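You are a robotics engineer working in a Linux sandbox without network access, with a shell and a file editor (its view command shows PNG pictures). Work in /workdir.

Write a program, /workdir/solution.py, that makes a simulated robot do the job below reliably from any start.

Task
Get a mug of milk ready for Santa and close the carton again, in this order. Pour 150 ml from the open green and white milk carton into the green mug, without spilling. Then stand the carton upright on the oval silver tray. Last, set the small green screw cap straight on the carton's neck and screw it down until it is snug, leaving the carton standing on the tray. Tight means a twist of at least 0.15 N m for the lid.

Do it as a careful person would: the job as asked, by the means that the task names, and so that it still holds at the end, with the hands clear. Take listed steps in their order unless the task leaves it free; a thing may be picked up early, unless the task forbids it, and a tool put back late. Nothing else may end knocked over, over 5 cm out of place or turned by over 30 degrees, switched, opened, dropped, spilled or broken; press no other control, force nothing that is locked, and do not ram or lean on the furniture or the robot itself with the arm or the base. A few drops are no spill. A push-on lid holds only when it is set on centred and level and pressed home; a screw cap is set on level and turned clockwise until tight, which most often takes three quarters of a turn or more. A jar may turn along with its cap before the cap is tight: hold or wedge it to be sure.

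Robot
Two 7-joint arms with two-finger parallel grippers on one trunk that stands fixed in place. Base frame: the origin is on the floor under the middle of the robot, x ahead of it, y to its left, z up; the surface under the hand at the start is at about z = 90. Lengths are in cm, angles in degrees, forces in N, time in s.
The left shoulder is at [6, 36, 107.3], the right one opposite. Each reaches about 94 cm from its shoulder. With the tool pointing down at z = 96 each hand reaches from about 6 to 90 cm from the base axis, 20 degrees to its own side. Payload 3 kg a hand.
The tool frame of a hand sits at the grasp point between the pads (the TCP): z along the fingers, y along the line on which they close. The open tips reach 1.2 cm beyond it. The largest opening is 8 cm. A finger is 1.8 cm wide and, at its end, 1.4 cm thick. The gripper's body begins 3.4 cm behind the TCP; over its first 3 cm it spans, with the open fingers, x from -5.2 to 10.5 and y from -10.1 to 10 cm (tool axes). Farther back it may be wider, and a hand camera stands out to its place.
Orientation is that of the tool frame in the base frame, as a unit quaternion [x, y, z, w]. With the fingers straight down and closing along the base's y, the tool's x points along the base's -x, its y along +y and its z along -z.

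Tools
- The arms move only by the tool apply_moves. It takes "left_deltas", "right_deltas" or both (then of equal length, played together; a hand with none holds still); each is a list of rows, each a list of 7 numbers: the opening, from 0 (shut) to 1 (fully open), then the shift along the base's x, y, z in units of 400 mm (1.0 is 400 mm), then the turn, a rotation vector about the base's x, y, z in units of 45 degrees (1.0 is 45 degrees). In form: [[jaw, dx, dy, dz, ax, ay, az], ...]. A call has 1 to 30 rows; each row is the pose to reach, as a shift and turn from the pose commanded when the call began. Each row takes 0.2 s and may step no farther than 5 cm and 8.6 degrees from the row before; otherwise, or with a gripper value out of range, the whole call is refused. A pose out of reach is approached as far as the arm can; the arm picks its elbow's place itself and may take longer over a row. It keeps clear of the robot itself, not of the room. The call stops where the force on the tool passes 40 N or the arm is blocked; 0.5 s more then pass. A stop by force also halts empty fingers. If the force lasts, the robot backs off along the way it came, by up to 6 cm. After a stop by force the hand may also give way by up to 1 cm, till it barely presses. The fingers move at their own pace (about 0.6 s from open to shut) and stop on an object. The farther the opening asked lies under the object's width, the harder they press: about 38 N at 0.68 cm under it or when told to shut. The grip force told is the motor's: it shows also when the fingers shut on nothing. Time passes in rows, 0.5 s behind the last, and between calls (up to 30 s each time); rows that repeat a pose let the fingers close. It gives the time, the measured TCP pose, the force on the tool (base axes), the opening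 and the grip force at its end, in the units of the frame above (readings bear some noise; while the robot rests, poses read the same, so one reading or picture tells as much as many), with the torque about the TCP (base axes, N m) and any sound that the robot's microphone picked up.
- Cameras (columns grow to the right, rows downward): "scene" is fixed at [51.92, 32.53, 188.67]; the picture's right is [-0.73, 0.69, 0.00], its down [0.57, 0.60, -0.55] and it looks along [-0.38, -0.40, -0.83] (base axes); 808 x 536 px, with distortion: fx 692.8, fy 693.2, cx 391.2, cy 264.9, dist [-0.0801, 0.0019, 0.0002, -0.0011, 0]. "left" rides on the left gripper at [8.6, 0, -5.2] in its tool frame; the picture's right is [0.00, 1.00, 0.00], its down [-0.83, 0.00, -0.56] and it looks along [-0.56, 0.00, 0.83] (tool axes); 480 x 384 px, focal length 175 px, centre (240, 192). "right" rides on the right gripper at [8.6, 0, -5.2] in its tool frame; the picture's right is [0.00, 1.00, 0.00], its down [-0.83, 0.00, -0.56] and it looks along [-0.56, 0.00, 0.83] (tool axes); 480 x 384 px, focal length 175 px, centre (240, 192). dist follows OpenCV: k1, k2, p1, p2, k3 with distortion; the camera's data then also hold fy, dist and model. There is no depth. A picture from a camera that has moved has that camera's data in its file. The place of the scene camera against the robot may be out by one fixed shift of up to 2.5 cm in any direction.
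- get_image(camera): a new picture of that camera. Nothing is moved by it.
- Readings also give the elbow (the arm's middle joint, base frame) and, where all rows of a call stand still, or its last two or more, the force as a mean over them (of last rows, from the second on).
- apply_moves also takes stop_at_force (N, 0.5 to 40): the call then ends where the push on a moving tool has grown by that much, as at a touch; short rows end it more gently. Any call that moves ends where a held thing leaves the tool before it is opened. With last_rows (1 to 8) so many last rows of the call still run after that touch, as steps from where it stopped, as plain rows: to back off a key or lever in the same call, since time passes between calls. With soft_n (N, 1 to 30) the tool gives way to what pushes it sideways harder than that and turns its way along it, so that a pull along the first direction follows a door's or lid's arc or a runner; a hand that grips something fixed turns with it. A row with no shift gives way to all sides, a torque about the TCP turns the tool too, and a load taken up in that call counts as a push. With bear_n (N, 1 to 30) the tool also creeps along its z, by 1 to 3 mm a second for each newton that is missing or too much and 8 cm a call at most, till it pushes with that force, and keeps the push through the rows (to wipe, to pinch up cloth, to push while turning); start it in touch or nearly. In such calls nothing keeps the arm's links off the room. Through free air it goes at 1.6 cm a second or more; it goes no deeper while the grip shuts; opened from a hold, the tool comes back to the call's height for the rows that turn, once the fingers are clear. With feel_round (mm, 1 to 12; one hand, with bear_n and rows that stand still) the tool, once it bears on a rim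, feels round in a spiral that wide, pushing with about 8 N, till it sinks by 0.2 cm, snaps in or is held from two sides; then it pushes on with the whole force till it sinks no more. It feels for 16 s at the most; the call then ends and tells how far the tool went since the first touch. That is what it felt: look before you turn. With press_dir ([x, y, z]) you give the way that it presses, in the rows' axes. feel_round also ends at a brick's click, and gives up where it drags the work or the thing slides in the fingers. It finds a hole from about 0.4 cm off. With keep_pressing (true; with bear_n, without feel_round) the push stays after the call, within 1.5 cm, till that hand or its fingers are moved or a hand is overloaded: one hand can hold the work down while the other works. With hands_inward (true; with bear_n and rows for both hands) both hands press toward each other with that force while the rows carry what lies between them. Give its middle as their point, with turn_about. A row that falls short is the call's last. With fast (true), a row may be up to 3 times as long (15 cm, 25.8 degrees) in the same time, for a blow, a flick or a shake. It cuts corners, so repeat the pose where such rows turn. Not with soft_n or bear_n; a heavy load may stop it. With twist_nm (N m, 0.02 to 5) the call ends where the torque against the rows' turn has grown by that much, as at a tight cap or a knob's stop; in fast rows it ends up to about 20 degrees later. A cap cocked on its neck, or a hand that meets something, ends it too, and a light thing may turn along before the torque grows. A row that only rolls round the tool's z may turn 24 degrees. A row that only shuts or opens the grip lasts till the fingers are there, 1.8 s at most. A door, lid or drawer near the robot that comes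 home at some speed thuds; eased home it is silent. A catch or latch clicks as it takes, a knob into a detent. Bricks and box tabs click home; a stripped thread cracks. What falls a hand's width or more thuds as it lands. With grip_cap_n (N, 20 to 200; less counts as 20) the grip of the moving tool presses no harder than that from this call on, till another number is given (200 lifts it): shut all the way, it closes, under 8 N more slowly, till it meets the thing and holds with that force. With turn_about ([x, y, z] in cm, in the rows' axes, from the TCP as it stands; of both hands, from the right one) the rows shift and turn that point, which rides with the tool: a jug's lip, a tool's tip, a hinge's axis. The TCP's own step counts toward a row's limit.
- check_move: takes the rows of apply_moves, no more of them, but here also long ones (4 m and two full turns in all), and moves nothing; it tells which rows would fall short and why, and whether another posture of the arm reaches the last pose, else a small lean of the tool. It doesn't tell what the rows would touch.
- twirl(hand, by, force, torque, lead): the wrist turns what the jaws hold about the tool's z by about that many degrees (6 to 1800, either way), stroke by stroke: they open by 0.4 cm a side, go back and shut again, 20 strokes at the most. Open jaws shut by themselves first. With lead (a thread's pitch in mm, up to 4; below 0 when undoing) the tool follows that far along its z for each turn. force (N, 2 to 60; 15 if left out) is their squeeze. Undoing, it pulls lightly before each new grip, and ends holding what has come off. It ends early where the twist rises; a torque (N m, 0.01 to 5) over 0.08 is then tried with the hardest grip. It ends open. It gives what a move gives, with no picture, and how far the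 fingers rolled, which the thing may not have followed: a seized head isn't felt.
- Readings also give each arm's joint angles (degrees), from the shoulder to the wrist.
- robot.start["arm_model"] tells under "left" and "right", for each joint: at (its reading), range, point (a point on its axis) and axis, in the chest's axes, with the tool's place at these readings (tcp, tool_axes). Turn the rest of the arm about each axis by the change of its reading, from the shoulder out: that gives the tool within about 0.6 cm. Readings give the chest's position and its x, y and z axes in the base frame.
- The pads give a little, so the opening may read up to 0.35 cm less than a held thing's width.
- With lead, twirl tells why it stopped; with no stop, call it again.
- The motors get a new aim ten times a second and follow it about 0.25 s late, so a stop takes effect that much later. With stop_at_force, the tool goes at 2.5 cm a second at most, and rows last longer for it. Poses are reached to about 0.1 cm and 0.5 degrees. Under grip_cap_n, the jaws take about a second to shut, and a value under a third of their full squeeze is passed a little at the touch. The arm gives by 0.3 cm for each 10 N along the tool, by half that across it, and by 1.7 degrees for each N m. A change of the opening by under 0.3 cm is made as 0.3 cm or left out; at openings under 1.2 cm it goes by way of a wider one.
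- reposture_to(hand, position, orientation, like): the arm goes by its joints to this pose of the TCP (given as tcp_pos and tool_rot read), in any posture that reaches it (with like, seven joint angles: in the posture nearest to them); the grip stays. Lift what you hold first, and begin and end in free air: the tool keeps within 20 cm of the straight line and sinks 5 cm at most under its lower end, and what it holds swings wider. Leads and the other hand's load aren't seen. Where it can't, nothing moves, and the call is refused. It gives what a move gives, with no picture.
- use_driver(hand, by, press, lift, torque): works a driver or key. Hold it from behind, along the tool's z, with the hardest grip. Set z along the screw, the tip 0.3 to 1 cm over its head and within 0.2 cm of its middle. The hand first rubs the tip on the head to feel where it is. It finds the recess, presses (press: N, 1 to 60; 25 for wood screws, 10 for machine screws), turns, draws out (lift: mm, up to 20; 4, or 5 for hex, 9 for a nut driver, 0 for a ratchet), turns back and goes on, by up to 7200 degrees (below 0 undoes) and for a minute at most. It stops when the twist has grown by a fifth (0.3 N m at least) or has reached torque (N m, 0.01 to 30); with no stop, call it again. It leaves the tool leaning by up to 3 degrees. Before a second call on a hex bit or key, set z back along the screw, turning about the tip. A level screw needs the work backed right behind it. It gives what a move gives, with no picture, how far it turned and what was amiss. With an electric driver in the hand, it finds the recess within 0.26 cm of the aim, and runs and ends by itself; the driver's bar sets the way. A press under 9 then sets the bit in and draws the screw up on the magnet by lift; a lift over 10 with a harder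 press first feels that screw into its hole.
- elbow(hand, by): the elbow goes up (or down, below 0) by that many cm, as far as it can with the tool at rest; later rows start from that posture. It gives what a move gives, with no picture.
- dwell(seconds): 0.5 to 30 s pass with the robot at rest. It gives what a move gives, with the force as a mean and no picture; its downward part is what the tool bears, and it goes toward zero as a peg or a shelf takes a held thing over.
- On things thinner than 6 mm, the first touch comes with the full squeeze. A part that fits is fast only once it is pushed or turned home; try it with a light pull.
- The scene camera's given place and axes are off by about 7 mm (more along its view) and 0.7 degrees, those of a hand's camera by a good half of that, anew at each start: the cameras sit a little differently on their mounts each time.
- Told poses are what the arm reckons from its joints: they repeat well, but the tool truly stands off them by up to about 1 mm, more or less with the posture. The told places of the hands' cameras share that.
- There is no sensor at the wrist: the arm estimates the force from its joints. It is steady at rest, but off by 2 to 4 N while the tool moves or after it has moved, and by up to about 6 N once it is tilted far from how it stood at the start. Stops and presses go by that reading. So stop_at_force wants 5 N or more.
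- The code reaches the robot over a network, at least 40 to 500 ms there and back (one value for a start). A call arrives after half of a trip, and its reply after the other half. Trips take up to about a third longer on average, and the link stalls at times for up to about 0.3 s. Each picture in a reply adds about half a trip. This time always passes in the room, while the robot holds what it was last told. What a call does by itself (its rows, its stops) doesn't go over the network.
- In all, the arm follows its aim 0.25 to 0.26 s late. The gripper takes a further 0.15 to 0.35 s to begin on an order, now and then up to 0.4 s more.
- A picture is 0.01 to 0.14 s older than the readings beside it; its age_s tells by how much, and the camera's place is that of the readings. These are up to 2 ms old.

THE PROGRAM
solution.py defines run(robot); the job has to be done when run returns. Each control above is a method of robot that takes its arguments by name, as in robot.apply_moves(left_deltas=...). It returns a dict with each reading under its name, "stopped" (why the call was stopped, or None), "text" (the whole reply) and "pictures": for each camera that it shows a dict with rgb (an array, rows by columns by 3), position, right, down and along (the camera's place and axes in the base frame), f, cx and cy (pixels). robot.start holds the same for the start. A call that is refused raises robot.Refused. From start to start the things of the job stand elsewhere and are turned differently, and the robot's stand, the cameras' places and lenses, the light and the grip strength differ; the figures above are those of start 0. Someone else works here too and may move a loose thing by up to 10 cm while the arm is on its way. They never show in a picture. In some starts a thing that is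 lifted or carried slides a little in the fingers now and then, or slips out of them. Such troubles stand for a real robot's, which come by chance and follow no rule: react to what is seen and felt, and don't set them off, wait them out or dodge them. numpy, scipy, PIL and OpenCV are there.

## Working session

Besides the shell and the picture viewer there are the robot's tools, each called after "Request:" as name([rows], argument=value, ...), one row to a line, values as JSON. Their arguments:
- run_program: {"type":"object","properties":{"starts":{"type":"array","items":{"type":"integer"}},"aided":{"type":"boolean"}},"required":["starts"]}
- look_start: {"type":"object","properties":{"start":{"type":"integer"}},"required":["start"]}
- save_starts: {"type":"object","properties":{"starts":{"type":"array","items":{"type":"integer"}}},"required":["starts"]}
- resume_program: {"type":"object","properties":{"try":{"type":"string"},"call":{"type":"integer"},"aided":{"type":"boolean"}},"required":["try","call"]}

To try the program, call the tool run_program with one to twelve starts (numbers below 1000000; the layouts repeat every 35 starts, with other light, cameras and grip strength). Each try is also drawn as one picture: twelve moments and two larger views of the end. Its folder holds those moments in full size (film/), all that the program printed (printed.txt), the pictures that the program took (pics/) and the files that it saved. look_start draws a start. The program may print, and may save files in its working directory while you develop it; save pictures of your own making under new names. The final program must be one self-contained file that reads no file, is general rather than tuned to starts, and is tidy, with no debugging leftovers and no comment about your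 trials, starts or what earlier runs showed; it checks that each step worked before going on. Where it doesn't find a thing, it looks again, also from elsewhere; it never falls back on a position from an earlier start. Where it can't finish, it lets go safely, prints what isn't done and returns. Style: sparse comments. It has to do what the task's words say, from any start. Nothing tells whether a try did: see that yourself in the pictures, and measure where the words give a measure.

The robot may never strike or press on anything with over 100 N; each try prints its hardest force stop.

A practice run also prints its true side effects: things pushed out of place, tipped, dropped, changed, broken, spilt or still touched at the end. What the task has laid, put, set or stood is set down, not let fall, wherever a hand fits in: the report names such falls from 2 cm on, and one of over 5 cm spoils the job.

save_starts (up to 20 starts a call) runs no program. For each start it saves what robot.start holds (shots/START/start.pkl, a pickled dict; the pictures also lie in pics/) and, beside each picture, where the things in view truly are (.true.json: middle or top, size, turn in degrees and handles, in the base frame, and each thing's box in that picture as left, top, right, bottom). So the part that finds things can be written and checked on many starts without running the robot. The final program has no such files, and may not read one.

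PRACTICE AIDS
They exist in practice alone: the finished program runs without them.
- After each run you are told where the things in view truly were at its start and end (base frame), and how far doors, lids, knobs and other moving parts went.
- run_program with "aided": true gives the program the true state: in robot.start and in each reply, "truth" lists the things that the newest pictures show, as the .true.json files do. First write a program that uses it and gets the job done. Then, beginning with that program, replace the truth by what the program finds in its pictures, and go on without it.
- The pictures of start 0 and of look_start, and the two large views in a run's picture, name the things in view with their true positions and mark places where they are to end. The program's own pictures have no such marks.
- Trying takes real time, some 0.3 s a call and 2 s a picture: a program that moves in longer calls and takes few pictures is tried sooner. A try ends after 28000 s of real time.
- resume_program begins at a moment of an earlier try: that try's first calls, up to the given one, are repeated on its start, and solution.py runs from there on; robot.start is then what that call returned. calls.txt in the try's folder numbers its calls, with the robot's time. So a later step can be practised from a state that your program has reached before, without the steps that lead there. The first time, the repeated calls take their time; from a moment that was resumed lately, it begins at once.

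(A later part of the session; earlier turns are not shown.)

View /workdir/v/a.png

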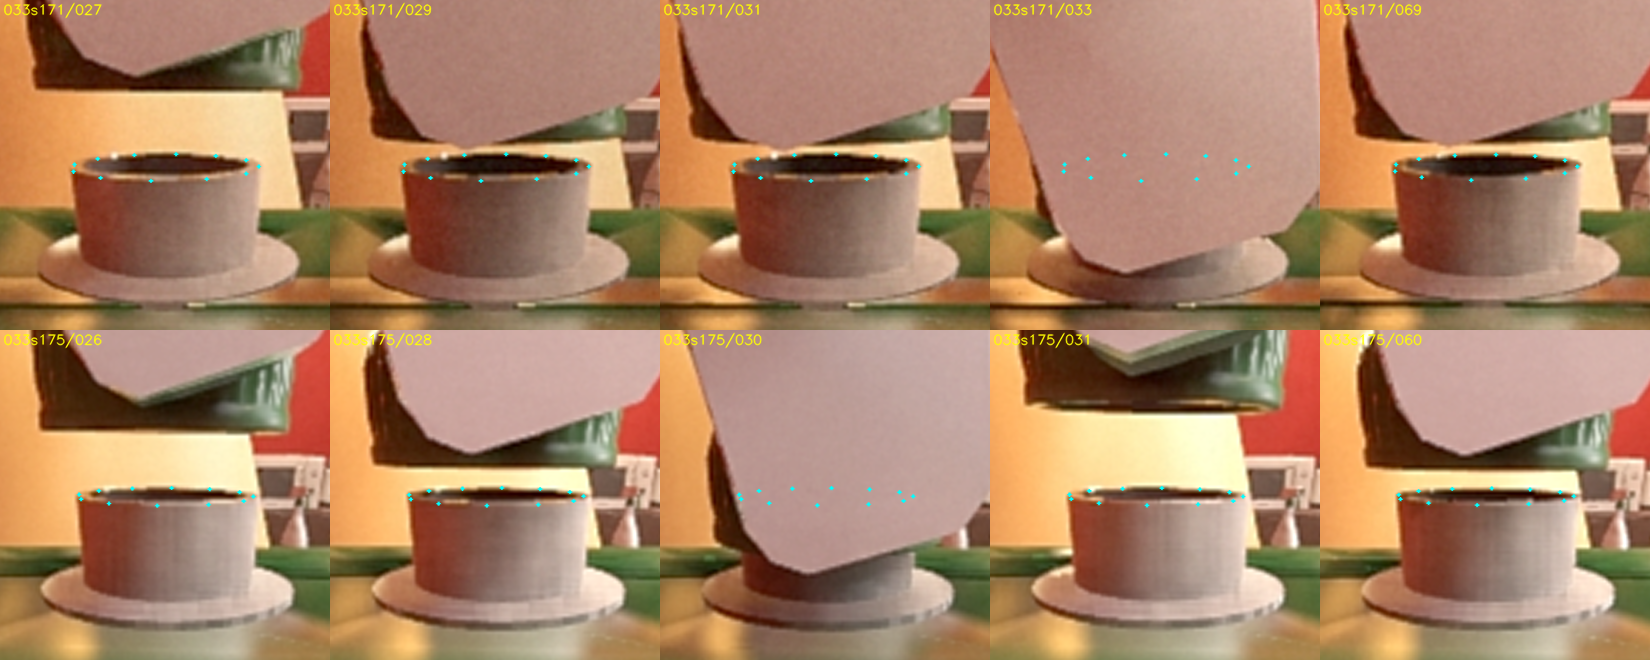

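```bash
cd /workdir; wc -l src/*.py; cat build.sh; cat src/p4_job.py
```

```text
   47 src/base0.py
   83 src/c1.py
   20 src/e1.py
   40 src/e2.py
   21 src/e3.py
   34 src/e4.py
   20 src/e5.py
   41 src/e6.py
   10 src/e7.py
   15 src/e8.py
   18 src/e9.py
   93 src/p0_geo.py
  242 src/p1_view.py
  267 src/p2_things.py
   97 src/p3_hand.py
  639 src/p4_job.py
   10 src/x1.py
    3 src/x_nopour.py
   70 src/z_dev.py
 1770 total
#!/bin/bash
# build.sh dev [extra files] | final
cd /workdir
if [ "$1" = final ]; then cat src/p[0-9]_*.py | grep -v '#dev$' > solution.py; else shift; cat src/p[0-9]_*.py src/z_dev.py "$@" > solution.py; fi
python3 -m py_compile solution.py


# ---------------------------------------------------------------- the job

WANTED, WET_EDGE = 150.0, 5.0
TWIST = 0.3
LEFT_SHOULDER = np.array([6.0, 36.0, 0.0])
CARRY_HEIGHT = TABLE + 13
POUR_DEPTH, HOLD_DEPTH, GRIP_INSET = 7.8, 8.4, 0.6
FIRST_TILT, LAST_TILT, LIP_SHORT = 45.0, 118.0, 1.5
TRAY_OFFSET, HOLD_SIDE = 2.0, -100.0
CAP_HEADING, CAP_LEAN = 170.0, 14.0
SEATED, SCREWED_DOWN = -0.3, -0.6

TABLE_LOOKOUTS = [(31, 2, 145), (31, 14, 143), (31, -8, 143), (38, 4, 140)]
TRAY_LOOKOUTS = [(33, -35, 146), (38, -44, 146), (31, -26, 146)]
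CAP_LOOKOUTS = [(31, -20, 138), (31, -8, 138), (38, -36, 140), (24, -40, 140)]
MUG_LOOKOUTS = [(-6, -14, 136), (-10, -6, 142), (0, -20, 140)]
LEFT_REST = np.array([42.0, 3.0, 120.0]), pointing_level(-110)
RIGHT_REST = np.array([38.0, -28.0, 135.0]), pointing_down(240)

# Spheres that fill a hand, in the tool frame: x, y, z, radius.
HAND_BULK = np.array([(x, y, -5.0, 1.7) for x in (-3.5, 0) for y in (-8.4, -4, 0, 4, 8.4)]
                     + [(0, y, z, 1.1) for y, z in ((-3.5, 0), (3.5, 0), (-4.5, -2), (4.5, -2))]
                     + [(8.4, 0, -5.4, 2.3), (4.5, 0, -6.5, 2.3)] + [(0, 0, z, 5.0) for z in (-12, -18, -24)])


def side_near(carton, wanted):
    return wanted + wrap(bearing(carton.axes[:, 0]) - wanted, 90)


def pour_pose(mug, side, tilt, mouth):
    """The left hand's pose for a tilt of the carton, given its mouth in the tool frame."""
    ahead, onward = heading(side), heading(side - 90)
    axes = frame(ahead, UP * cos(tilt) + onward * sin(tilt))
    lowest = np.interp(tilt, (FIRST_TILT, 65), (CARRY_HEIGHT, MUG_RIM - 2))
    height = max(lowest + CARTON_HEIGHT * cos(tilt) + 2.55 * sin(tilt), MUG_RIM + 4.5)
    lip = mug * FLAT - (LIP_SHORT + 0.15 * max(0, 60 - tilt)) * onward - 0.6 * ahead + height * UP
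    return lip - LIP * (onward * cos(tilt) - UP * sin(tilt)) - axes @ mouth, axes


def watch_poses(mug, side):
    """A pose on the way to the watch over the mug, and the watch itself."""
    gaze, across = heading(side + 150), heading(side + 60)
    axes = frame(gaze * sin(25) - UP * cos(25) + 0.25 * across, across)
    place = mug - 8.5 * gaze + 11 * UP - axes @ CAMERA_PLACE
    return (place - 8 * gaze + 15 * UP, axes), (place, axes)


def cap_grasp(turn):
    """The right hand's offset from the foot of the lying cap, and its axes."""
    return 1.48 * UP + 0.1 * heading(turn), pointing_down(turn) @ rotation([0, CAP_LEAN, 0])


def trend(times, values):
    """The last value and the slope of a line through the samples that one stray sample does not upset."""
    t, v = np.array(times), np.array(values)
    a, b = np.triu_indices(len(t), 1)
    slope = np.median((v[b] - v[a]) / (t[b] - t[a]))
    return np.median(v + slope * (t[-1] - t)), slope


class Job:
    def __init__(self, robot):
        self.robot, self.readings = robot, dict(robot.start)
        self.left, self.right = (Hand(robot, self.readings, name) for name in ("left", "right"))
        self.carton = self.mug = self.handle = self.tray = self.cap = None
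        self.held = self.held_cap = self.cap_turn = None
        self.side = self.watch = None
        self.tilt = self.poured = 0.0
        self.gauge = Gauge()
        self.floor = TABLE

    # ---- finding things

    def find_tray(self):
        for eye in TRAY_LOOKOUTS:
            self.right.move(*looking_down(eye))
            view = self.right.look()
            self.tray = fit_tray(view, view.origin, 20)
            if self.tray:
                return
        raise Trouble("the tray was not found")

    def survey(self):
        self.left.rise_to(135)
        for eye in TABLE_LOOKOUTS:
            self.left.move(*looking_down(eye))
            view = self.left.look()
            self.carton, mug = find_carton(view), fit_mug(view, view.origin, 30)
            if mug is not None:
                self.left.move(*looking_down(mug * FLAT + 131 * UP))
                view = self.left.look()
                if self.see_mug(view, mug):
                    self.handle = find_handle(view, self.mug)
            if self.carton and self.mug is not None:
                return
        raise Trouble("the mug was not found" if self.carton else "the carton was not found")

    def see_mug(self, view, guess):
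        mug = fit_mug(view, guess, 13)
        self.mug = self.mug if mug is None else mug
        return mug is not None

    def see_carton(self, view):
        fit = standing_carton(view, self.carton.place, bearing(self.carton.axes[:, 0]))
        self.carton = fit or self.carton
        return fit is not None

    def expect_carton(self):
        if not self.see_carton(self.left.look()):
            raise Lost("the carton is not where it was")

    def see_held_carton(self):
        """Update where the carton sits in the left hand."""
        place, axes = self.left.place, self.left.axes
        if self.left.opening < CARTON_WIDTH - 1:
            raise Dropped("the carton slipped out of the hand")
        mouth, attitude = self.held
        fit = held_carton(self.left.look(), place + axes @ mouth, axes @ attitude, axes)
        if fit:
            self.held = (fit.place - place) @ axes, axes.T @ fit.axes
        if not fit or norm(self.held[0] - mouth) > .3: log('SLID' if fit else 'HELD UNSEEN', self.held[0], self.held[1][:, 2], self.tilt)  #dev

    # ---- handling the carton

    def grip_carton(self):
        self.left.grip(0)
        if abs(self.left.opening - CARTON_WIDTH) > 0.6:
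            self.left.grip(8)
            raise Lost("the fingers missed the carton")
        place, axes = self.left.place, self.left.axes
        self.held = (self.carton.place - place) @ axes, axes.T @ self.carton.axes

    def carton_foot(self, place, axes):
        mouth, attitude = self.held
        return place + axes @ (mouth - CARTON_HEIGHT * attitude[:, 2])

    def carton_gap(self):
        return self.carton_foot(self.left.place, self.left.axes)[2] - self.floor

    def raise_carton(self):
        self.left.rise_to(self.left.place[2] + CARRY_HEIGHT - self.floor - self.carton_gap(), step=2)

    def carry_carton(self, spot, side):
        axes = pointing_level(side)
        self.left.move(spot * FLAT + CARRY_HEIGHT * UP - self.carton_foot(0, axes), axes, step=2.5, swing=4)
        self.see_held_carton()

    def lower_carton(self):
        """Lower the upright carton until it stands. Returns how far over the expected floor that is."""
        if self.carton_gap() > 3.0:
            self.left.move(self.left.place - (self.carton_gap() - 2.5) * UP, step=1.5)
        for _ in range(3):
            if self.left.touch_down(max(self.carton_gap(), 0) + 0.8, 0.25, 8):
                return self.carton_gap()
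        raise Trouble("the carton found nothing to stand on")

    def release_carton(self):
        top = self.carton_foot(self.left.place, self.left.axes) * FLAT + (self.floor + CARTON_HEIGHT) * UP
        self.carton = Fit(top, rotation(bearing((self.left.axes @ self.held[1])[:, 0]) * UP), 0, 0)
        self.held = None
        self.left.grip(8)

    def draw_back(self):
        """Draw the open left hand away from the carton."""
        way = self.left.axes[:, 2]
        self.left.move(self.left.place - max(7.5 - (self.carton.place - self.left.place) @ way, 0) * way, step=1.5)

    def leave_carton(self):
        self.release_carton()
        self.draw_back()
        self.left.move(*LEFT_REST)

    def close_in(self, side, depth, stages):
        """Bring the level hand round the carton, by stages of (back, up) from its top, and grip it."""
        for back, up in stages:
            side = side_near(self.carton, side)
            self.left.move(self.carton.place - back * heading(side) + up * UP, pointing_level(side))
            self.expect_carton()
        side, top = side_near(self.carton, side), self.carton.place
        self.left.move(top - 6.5 * heading(side) - depth * UP, pointing_level(side))
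        view = self.left.look()
        if neck_from_side(view, top) is None and not standing_carton(view, top, side, 0.3):
            raise Lost("the carton is not where it was")
        self.left.move(top - GRIP_INSET * heading(side) - depth * UP, step=1.5)
        self.grip_carton()

    def can_take_from(self, side):
        top, way = self.carton.place, heading(side)
        stages = [top - back * way + up * UP for back, up in ((12, 12), (12, 4), (9, -8), (0, -8))]
        return (side < bearing(top - LEFT_SHOULDER) - 22
                and self.left.reaches([(place, pointing_level(side)) for place in stages]))

    def turn_carton(self, wanted):
        """Turn the carton on its spot so that a side faces the arm."""
        side = wanted
        for up in (14, 4):
            side = side_near(self.carton, side)
            self.left.move(self.carton.place + up * UP, pointing_down(side - 90))
            self.expect_carton()
        self.left.move(self.carton.place - 2.9 * UP, pointing_down(side_near(self.carton, side) - 90), step=1.5)
        self.grip_carton()
        self.left.move(self.left.place + 0.6 * UP)
        self.left.move(axes=pointing_down(wanted - 90), swing=4)
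        self.lower_carton()
        self.release_carton()
        self.left.move(self.left.place + 14 * UP)
        self.expect_carton()

    def take_carton(self):
        side = side_near(self.carton, -95)
        if not self.can_take_from(side):
            side = np.clip(bearing(self.carton.place - LEFT_SHOULDER) - 55, -130, -100)
            self.turn_carton(side)
        self.left.move(self.carton.place - 10 * heading(side) + 14 * UP, pointing_level(side))
        self.close_in(side, POUR_DEPTH, [(10, 7), (7, -2)])
        for _ in range(4):
            self.left.move(self.left.place + 3 * UP, step=1)
            self.see_held_carton()
            if self.held[0][0] > POUR_DEPTH - 0.8:
                return
            self.lower_carton()
            self.release_carton()
            self.left.move(self.left.place * FLAT + (self.carton.place[2] - POUR_DEPTH) * UP, step=1)
            self.grip_carton()
        raise Trouble("the carton keeps sliding in the fingers")

    def fetch_carton(self):
        self.right.rise_to(137)
        self.find_tray()
        for _ in range(5):
            self.survey()
            try:
                self.take_carton()
                return
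            except (Lost, Dropped):
                self.held = None
                self.left.grip(8)
                self.draw_back()
        raise Trouble("the carton could not be picked up")

    # ---- pouring

    def bring_to_mug(self):
        """Hold the carton beside the mug, from a side that both arms reach and that is clear of the handle."""
        easiest = np.clip(-90 - self.mug[1], -115, -88)
        for shift in sorted(range(-36, 37, 3), key=abs):
            side = easiest + shift
            if self.handle is not None and abs(wrap(self.handle - side - 132)) < 27:
                continue
            poses = [pour_pose(self.mug, side, tilt, self.held[0]) for tilt in (0, 40, 70, 90, 105)]
            if not self.left.reaches(poses):
                continue
            self.left.move(*poses[0], step=2.5, swing=4)
            self.see_held_carton()
            self.side = side
            self.tilt_to(FIRST_TILT)
            if self.right.reaches([RIGHT_REST, *watch_poses(self.mug, side)]):
                log('side', side, shift, self.mug, self.handle)  #dev
                return
            log('right cannot', side)  #dev
            self.tilt_to(0)
        raise Trouble("the mug is out of reach")

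    def tilt_to(self, tilt, swing=3.0):
        count = row_count(0, tilt - self.tilt, 1, swing)
        tilts = self.tilt + (tilt - self.tilt) * (eased(count) if count > 3 else np.arange(1, count + 1) / count)
        poses = [pour_pose(self.mug, self.side, t, self.held[0]) for t in tilts]
        self.tilt = tilt
        self.left.follow(self.left.line_to(*poses[0], 3.5, 7, False) + poses[1:])

    def take_up_watch(self):
        self.right.move(*RIGHT_REST)
        mug, self.watch = self.mug, watch_poses(self.mug, self.side)
        for pose in self.watch:
            self.right.move(*pose)
            view = self.right.look()
            if not self.see_mug(view, mug) or norm(self.mug - mug) > 1.2:
                self.mug = mug
                raise Lost("the mug is not where it was")
        self.gauge.aim(view, self.mug)

    def leave_mug(self):
        if self.tilt > FIRST_TILT:
            self.tilt_to(FIRST_TILT)
        if self.watch:
            near, self.watch = self.watch[0], None
            self.right.move(*near)
            self.right.move(*RIGHT_REST)
        if self.tilt > 0:
            self.tilt_to(0)

    def find_mug_again(self):
        for eye in MUG_LOOKOUTS:
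            pose = looking_down(self.mug * FLAT + eye)
            if self.right.reaches([pose]):
                self.right.move(*pose)
                if self.see_mug(self.right.look(), self.mug):
                    self.right.move(*RIGHT_REST)
                    return
        raise Trouble("the mug was not found again")

    def look_into_mug(self):
        view = self.right.look()
        if not self.gauge.in_place(view):
            raise Lost("the mug is not where it was")
        return view

    def let_out(self, volume):
        """Tilt on by as much as lets that many more ml over the lip."""
        if self.tilt >= LAST_TILT:
            raise Trouble("the carton is empty")
        self.tilt_to(np.clip(tilt_keeping(kept_at(self.tilt) - volume), self.tilt - 4, self.tilt + 5), swing=1.5)

    def await_milk(self):
        """Tilt in steps until milk falls into the mug."""
        view = self.look_into_mug()
        before = self.gauge.volume(view)
        while True:
            last, tilt = view, self.tilt
            if before == 0:
                self.gauge.take_as_empty(view)
            self.let_out(20 if before else 35)
            view = self.look_into_mug()
            splashed, volume = self.gauge.splashed(last, view), self.gauge.volume(view)
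            log('wait', self.tilt, self.gauge.q2, volume, self.gauge.q, self.gauge.q3)  #dev
            if splashed or volume > before + 4:
                return
            if self.tilt > 70 and self.tilt // 5 != tilt // 5:
                self.see_held_carton()

    def run_milk(self):
        """Keep the milk running, ever more slowly, until it is about to reach the mark."""
        times, volumes, least_kept = [], [], kept_at(self.tilt) - WANTED - 90
        while kept_at(self.tilt) > least_kept:
            times.append(self.readings["time"])
            volumes.append(self.gauge.volume(self.look_into_mug()))
            period, volume, rate = 1.0, volumes[-1], 2.0
            if len(times) > 2:
                period = times[-1] - times[-2]
                recent = max(4, int(4.5 / period) + 1)
                volume, rate = trend(times[-recent:], volumes[-recent:])
            log('flow', self.tilt, volumes[-1], volume, rate, self.gauge.q, self.gauge.q3)  #dev
            if volume + max(rate, 0) * (0.3 + period) >= WANTED + WET_EDGE:
                return
            wanted_rate = np.clip((WANTED - volume) / 6, 2.5, 6)
            self.let_out((2 * wanted_rate - max(rate, 0)) * period)
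        raise Trouble("the level in the mug does not rise as it should")

    def stop_milk(self):
        self.tilt_to(max(min(tilt_keeping(kept_at(self.tilt) + 110), self.tilt - 3), FIRST_TILT), swing=4)

    def fill_mug(self):
        for _ in range(4):
            try:
                self.await_milk()
                self.run_milk()
            finally:
                self.stop_milk()
            self.left.note(self.robot.dwell(seconds=3))
            self.poured = self.gauge.volume(self.look_into_mug())
            log('rest', self.tilt, self.poured, self.gauge.q)  #dev
            if self.poured > WANTED - 7:
                return

    def pour(self):
        self.raise_carton()
        for _ in range(5):
            self.bring_to_mug()
            try:
                self.take_up_watch()
                self.fill_mug()
            except Lost:
                self.leave_mug()
                self.find_mug_again()
                continue
            self.leave_mug()
            print(f"The mug holds about {self.poured:.0f} ml.")
            return
        raise Trouble("the mug does not stay in its place")

    # ---- the tray

    def tray_spot(self):
        """A little off the tray's middle, on the robot's side, where the hands have room."""
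        middle, length = self.tray
        return (middle + TRAY_OFFSET * heading(90 + wrap(length - 90, 180))) * FLAT

    def tray_share(self, points):
        """How far out on the tray the points are: 0 in its middle, 1 on its rim."""
        middle, length = self.tray
        return np.linalg.norm((points - middle) @ rotation(length * UP) * FLAT / TRAY_HALVES, axis=-1)

    def see_tray(self, view):
        """Update the tray's place, and tell whether it has stayed where it was."""
        tray, before = fit_tray(view, self.tray[0], 12), self.tray[0]
        log('tray', tray and tray[0] - before, fit_tray.q)  #dev
        self.tray = tray or self.tray
        return tray is not None and norm(tray[0] - before) < 1.5

    def stand_on_tray(self):
        for _ in range(4):
            self.find_tray()
            self.carry_carton(self.tray_spot() - 18 * heading(HOLD_SIDE), HOLD_SIDE)
            if self.see_tray(self.right.look()):
                self.carry_carton(self.tray_spot(), HOLD_SIDE)
                self.floor = TRAY_FLOOR
                gap = self.lower_carton()
                log('stood', gap)  #dev
                if abs(gap) < 0.6:
                    self.leave_carton()
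                    return
                self.floor = TABLE
                self.raise_carton()
            self.carry_carton(self.tray_spot() - 28 * heading(HOLD_SIDE), HOLD_SIDE)
        raise Trouble("the carton did not come to stand on the tray")

    # ---- the cap

    def find_cap(self):
        for eye in CAP_LOOKOUTS:
            self.right.move(*looking_down(eye))
            view = self.right.look()
            self.see_tray(view)
            for floor in (TABLE, TRAY_FLOOR):
                cap = lying_cap(view, view.origin * FLAT + floor * UP, 25)
                if cap is not None and (self.tray_share(cap) < 1) == (floor > TABLE):
                    self.cap = cap
                    return
        raise Trouble("the cap was not found")

    def room_for(self, turn):
        """The least gap between the hand that comes down on the cap and the carton, the mug and the tray's rim."""
        offset, axes = cap_grasp(turn)
        points, radii = self.cap + offset + HAND_BULK[:, :3] @ axes.T, HAND_BULK[:, 3]
        rim = self.tray[0] + (arc(0.95, 0.3) * TRAY_HALVES) @ rotation(self.tray[1] * UP).T
        posts = [(self.carton.place, 4.5), (self.mug, 6.0)] + [(point, 0.6) for point in rim]
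        return min(np.min(np.linalg.norm((points - top) * FLAT, axis=1) - radii - radius, initial=9.0,
                          where=points[:, 2] - radii < top[2]) for top, radius in posts)

    def hover_over_cap(self, up, reach):
        offset, axes = cap_grasp(self.cap_turn)
        self.right.move(self.cap + offset + up * UP, axes)
        cap = lying_cap(self.right.look(), self.cap, reach)
        if cap is None:
            raise Lost("the cap is not where it was")
        self.cap = cap

    def pick_cap(self, turn):
        """Pick the cap up with the hand at that heading, and tell whether the way down was free."""
        self.cap_turn = turn
        offset, axes = cap_grasp(turn)
        self.hover_over_cap(32, 3)
        if not self.right.reaches([(self.cap + offset + up * UP, axes) for up in (20, 10, 0)]):
            return False
        self.hover_over_cap(12, 2)
        self.right.grip(5.0)
        if self.right.touch_down(8.5, 0.5, 9):
            return False
        self.hover_over_cap(3.5, 1)
        self.right.move(self.cap + offset + 3.2 * UP)
        if self.right.touch_down(3.2, 0.5, 9):
            return False
        self.right.grip(0, grip_cap_n=20)
        self.held_cap = (self.cap - self.right.place) @ self.right.axes
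        self.move_cap(self.cap + 4 * UP, step=1)
        return True

    def fetch_cap(self):
        self.find_cap()
        log('cap', self.cap, [round(float(self.room_for(t)), 1) for t in range(135, 361, 45)])  #dev
        for turn in sorted(range(135, 361, 15), key=lambda turn: abs(turn - 270) % 45 * 10 + abs(turn - 270)):
            if self.room_for(turn) > 1.0:
                if self.pick_cap(turn):
                    return
                log('blocked', turn)  #dev
                self.right.rise_to(self.cap[2] + 34)
        raise Trouble("the hand finds no room to pick up the cap")

    def cap_foot(self):
        return self.right.place + self.right.axes @ self.held_cap

    def move_cap(self, foot, axes=None, **pace):
        axes = self.right.axes if axes is None else axes
        self.right.move(foot - axes @ self.held_cap, axes, **pace)
        if abs(self.right.opening - 2 * CAP_RADIUS) > 0.45:
            raise Dropped("the cap is not in the fingers")

    def bring_cap(self):
        self.move_cap(self.cap * FLAT + (self.carton.place[2] + 11) * UP)
        self.move_cap(self.cap_foot(), cap_grasp(CAP_HEADING)[1])
        self.move_cap(self.carton.place + 11 * UP)

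    def find_carton_again(self):
        self.move_cap(self.carton.place + 18 * UP)
        view = self.right.look()
        for floor in (TRAY_FLOOR, TABLE):
            fit = find_carton(view, floor)
            if fit and (self.tray_share(fit.place) < 1) == (floor > TABLE):
                self.carton, self.floor = fit, floor
                break
        self.move_cap(self.carton.place + 11 * UP)

    def steady_carton(self):
        for _ in range(4):
            if not self.see_carton(self.right.look()):
                self.find_carton_again()
            try:
                self.close_in(HOLD_SIDE, HOLD_DEPTH, [(16, 0), (9, -2)])
                return
            except Lost:
                self.draw_back()
                self.left.move(*LEFT_REST)
        raise Trouble("the carton could not be held on the tray")

    def line_up_cap(self, top):
        """Centre the cap just over the neck, as both cameras see it. Tells whether it was seen."""
        for _ in range(6):
            side_view, high_view = self.left.look(), self.right.look()
            seen = cap_from_side(side_view, top, self.cap_foot())
            if seen is None:
                return False
            sideways, gap, roll = seen
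            across = cap_from_above(high_view, top, self.cap_foot() * FLAT + (top[2] + gap) * UP)
            ways = np.array([sight_axes(view, top)[:2, 1] for view in (side_view, high_view)])
            offset = np.r_[np.linalg.solve(ways, [sideways, across or 0]), gap]
            log('line', sideways, across, gap, roll, cap_from_side.q)  #dev
            self.held_cap = (top + offset - self.right.place) @ self.right.axes
            roll *= gap > 0.25 and abs(roll) > 2
            if norm(offset[:2]) < 0.06 and gap < 0.5 and not roll:
                break
            level = rotation(-roll * sight_axes(side_view, top)[:, 0])
            self.move_cap(top + 0.3 * UP, level @ self.right.axes, step=0.5)
        return True

    def cap_is_under(self, height):
        seen = cap_on_neck(self.left.look(), self.carton.place, self.held_cap is not None)
        log('height', seen, cap_on_neck.q)  #dev
        return seen is not None and seen[0] < height and abs(seen[1]) <= 4

    def seat_cap(self):
        for attempt in range(5):
            if attempt % 2 == 0:
                self.move_cap(self.carton.place + 2.5 * UP, step=2)
                top = neck_from_side(self.left.look(), self.carton.place)
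                log('neck', neck_from_side.q)  #dev
                if top is not None:
                    self.carton = self.carton._replace(place=top)
            self.move_cap(self.carton.place + 0.85 * UP, step=0.7)
            if self.line_up_cap(self.carton.place):
                self.right.touch_down(1.2, 0.1, 6)
                if self.cap_is_under(SEATED):
                    return
        raise Trouble("the cap would not go onto the neck")

    def tighten_cap(self):
        grasp = self.cap_foot() * FLAT + (self.carton.place[2] + 0.95) * UP
        self.held_cap = None
        self.right.grip(4.0)
        self.right.move(grasp, pointing_down(bearing(self.right.axes[:, 0])), step=0.5, swing=4)
        self.right.grip(4.0, grip_cap_n=200)
        for _ in range(4):
            reply = self.robot.twirl(hand="right", by=300, force=15, torque=TWIST, lead=3)
            stopped = self.right.note(reply)
            log('twirl', stopped, reply['fingers rolled'], self.right.place - self.carton.place, reply['right_contact_force'], reply['right_torque'])  #dev
            self.right.grip(4.5)
            self.right.move(self.right.place * FLAT + (grasp[2] + 3) * UP, step=1)
            if self.cap_is_under(SCREWED_DOWN) and stopped and "torque asked for" in stopped:
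                self.right.rise_to(grasp[2] + 14)
                return
            self.right.move(grasp - 0.15 * UP, step=1)
        raise Trouble("the cap did not get tight")

    def close_carton(self):
        for _ in range(5):
            try:
                self.fetch_cap()
                self.bring_cap()
                self.steady_carton()
                self.seat_cap()
                break
            except (Lost, Dropped):
                self.held_cap = None
                self.right.grip(8)
                self.right.rise_to(self.carton.place[2] + 12)
                if self.held:
                    self.leave_carton()
        else:
            raise Trouble("the cap could not be brought to the neck")
        self.tighten_cap()
        if self.floor > TABLE and self.tray_share(self.carton.place) < 0.55:
            self.leave_carton()
        else:
            self.right.move(*RIGHT_REST)
            self.raise_carton()
            self.stand_on_tray()

    # ---- giving up

    def put_carton_back(self):
        if self.held:
            if self.carton_gap() > 4:
                self.carry_carton(self.carton.place, HOLD_SIDE)
            self.lower_carton()
            self.leave_carton()

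    def put_cap_back(self):
        if self.held_cap is not None:
            self.move_cap(self.cap * FLAT + (self.carton.place[2] + 11) * UP)
            self.move_cap(self.cap_foot(), cap_grasp(self.cap_turn)[1])
            self.move_cap(self.cap + 2 * UP)
            self.right.touch_down(2.5, 0.25, 6)
        self.right.grip(5.0)
        self.right.rise_to(128)

    def clear_neck(self):
        self.right.rise_to(128)

    def let_go(self):
        for step in (self.leave_mug, self.clear_neck, self.put_carton_back, self.put_cap_back):
            try:
                step()
            except (Trouble, self.robot.Refused) as trouble:
                print(f"While letting go: {trouble}.")


def run(robot):
    job = Job(robot)
    steps = [("pick up the carton", job.fetch_carton), ("pour the milk", job.pour),
             ("stand the carton on the tray", job.stand_on_tray), ("screw the cap on", job.close_carton)]
    for done, (_, step) in enumerate(steps):
        try:
            step()
        except (Trouble, robot.Refused) as trouble:
            print(f"Stopped: {trouble}. Not done: {', '.join(name for name, _ in steps[done:])}.")
            job.let_go()
            return
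    print("Done.")
```

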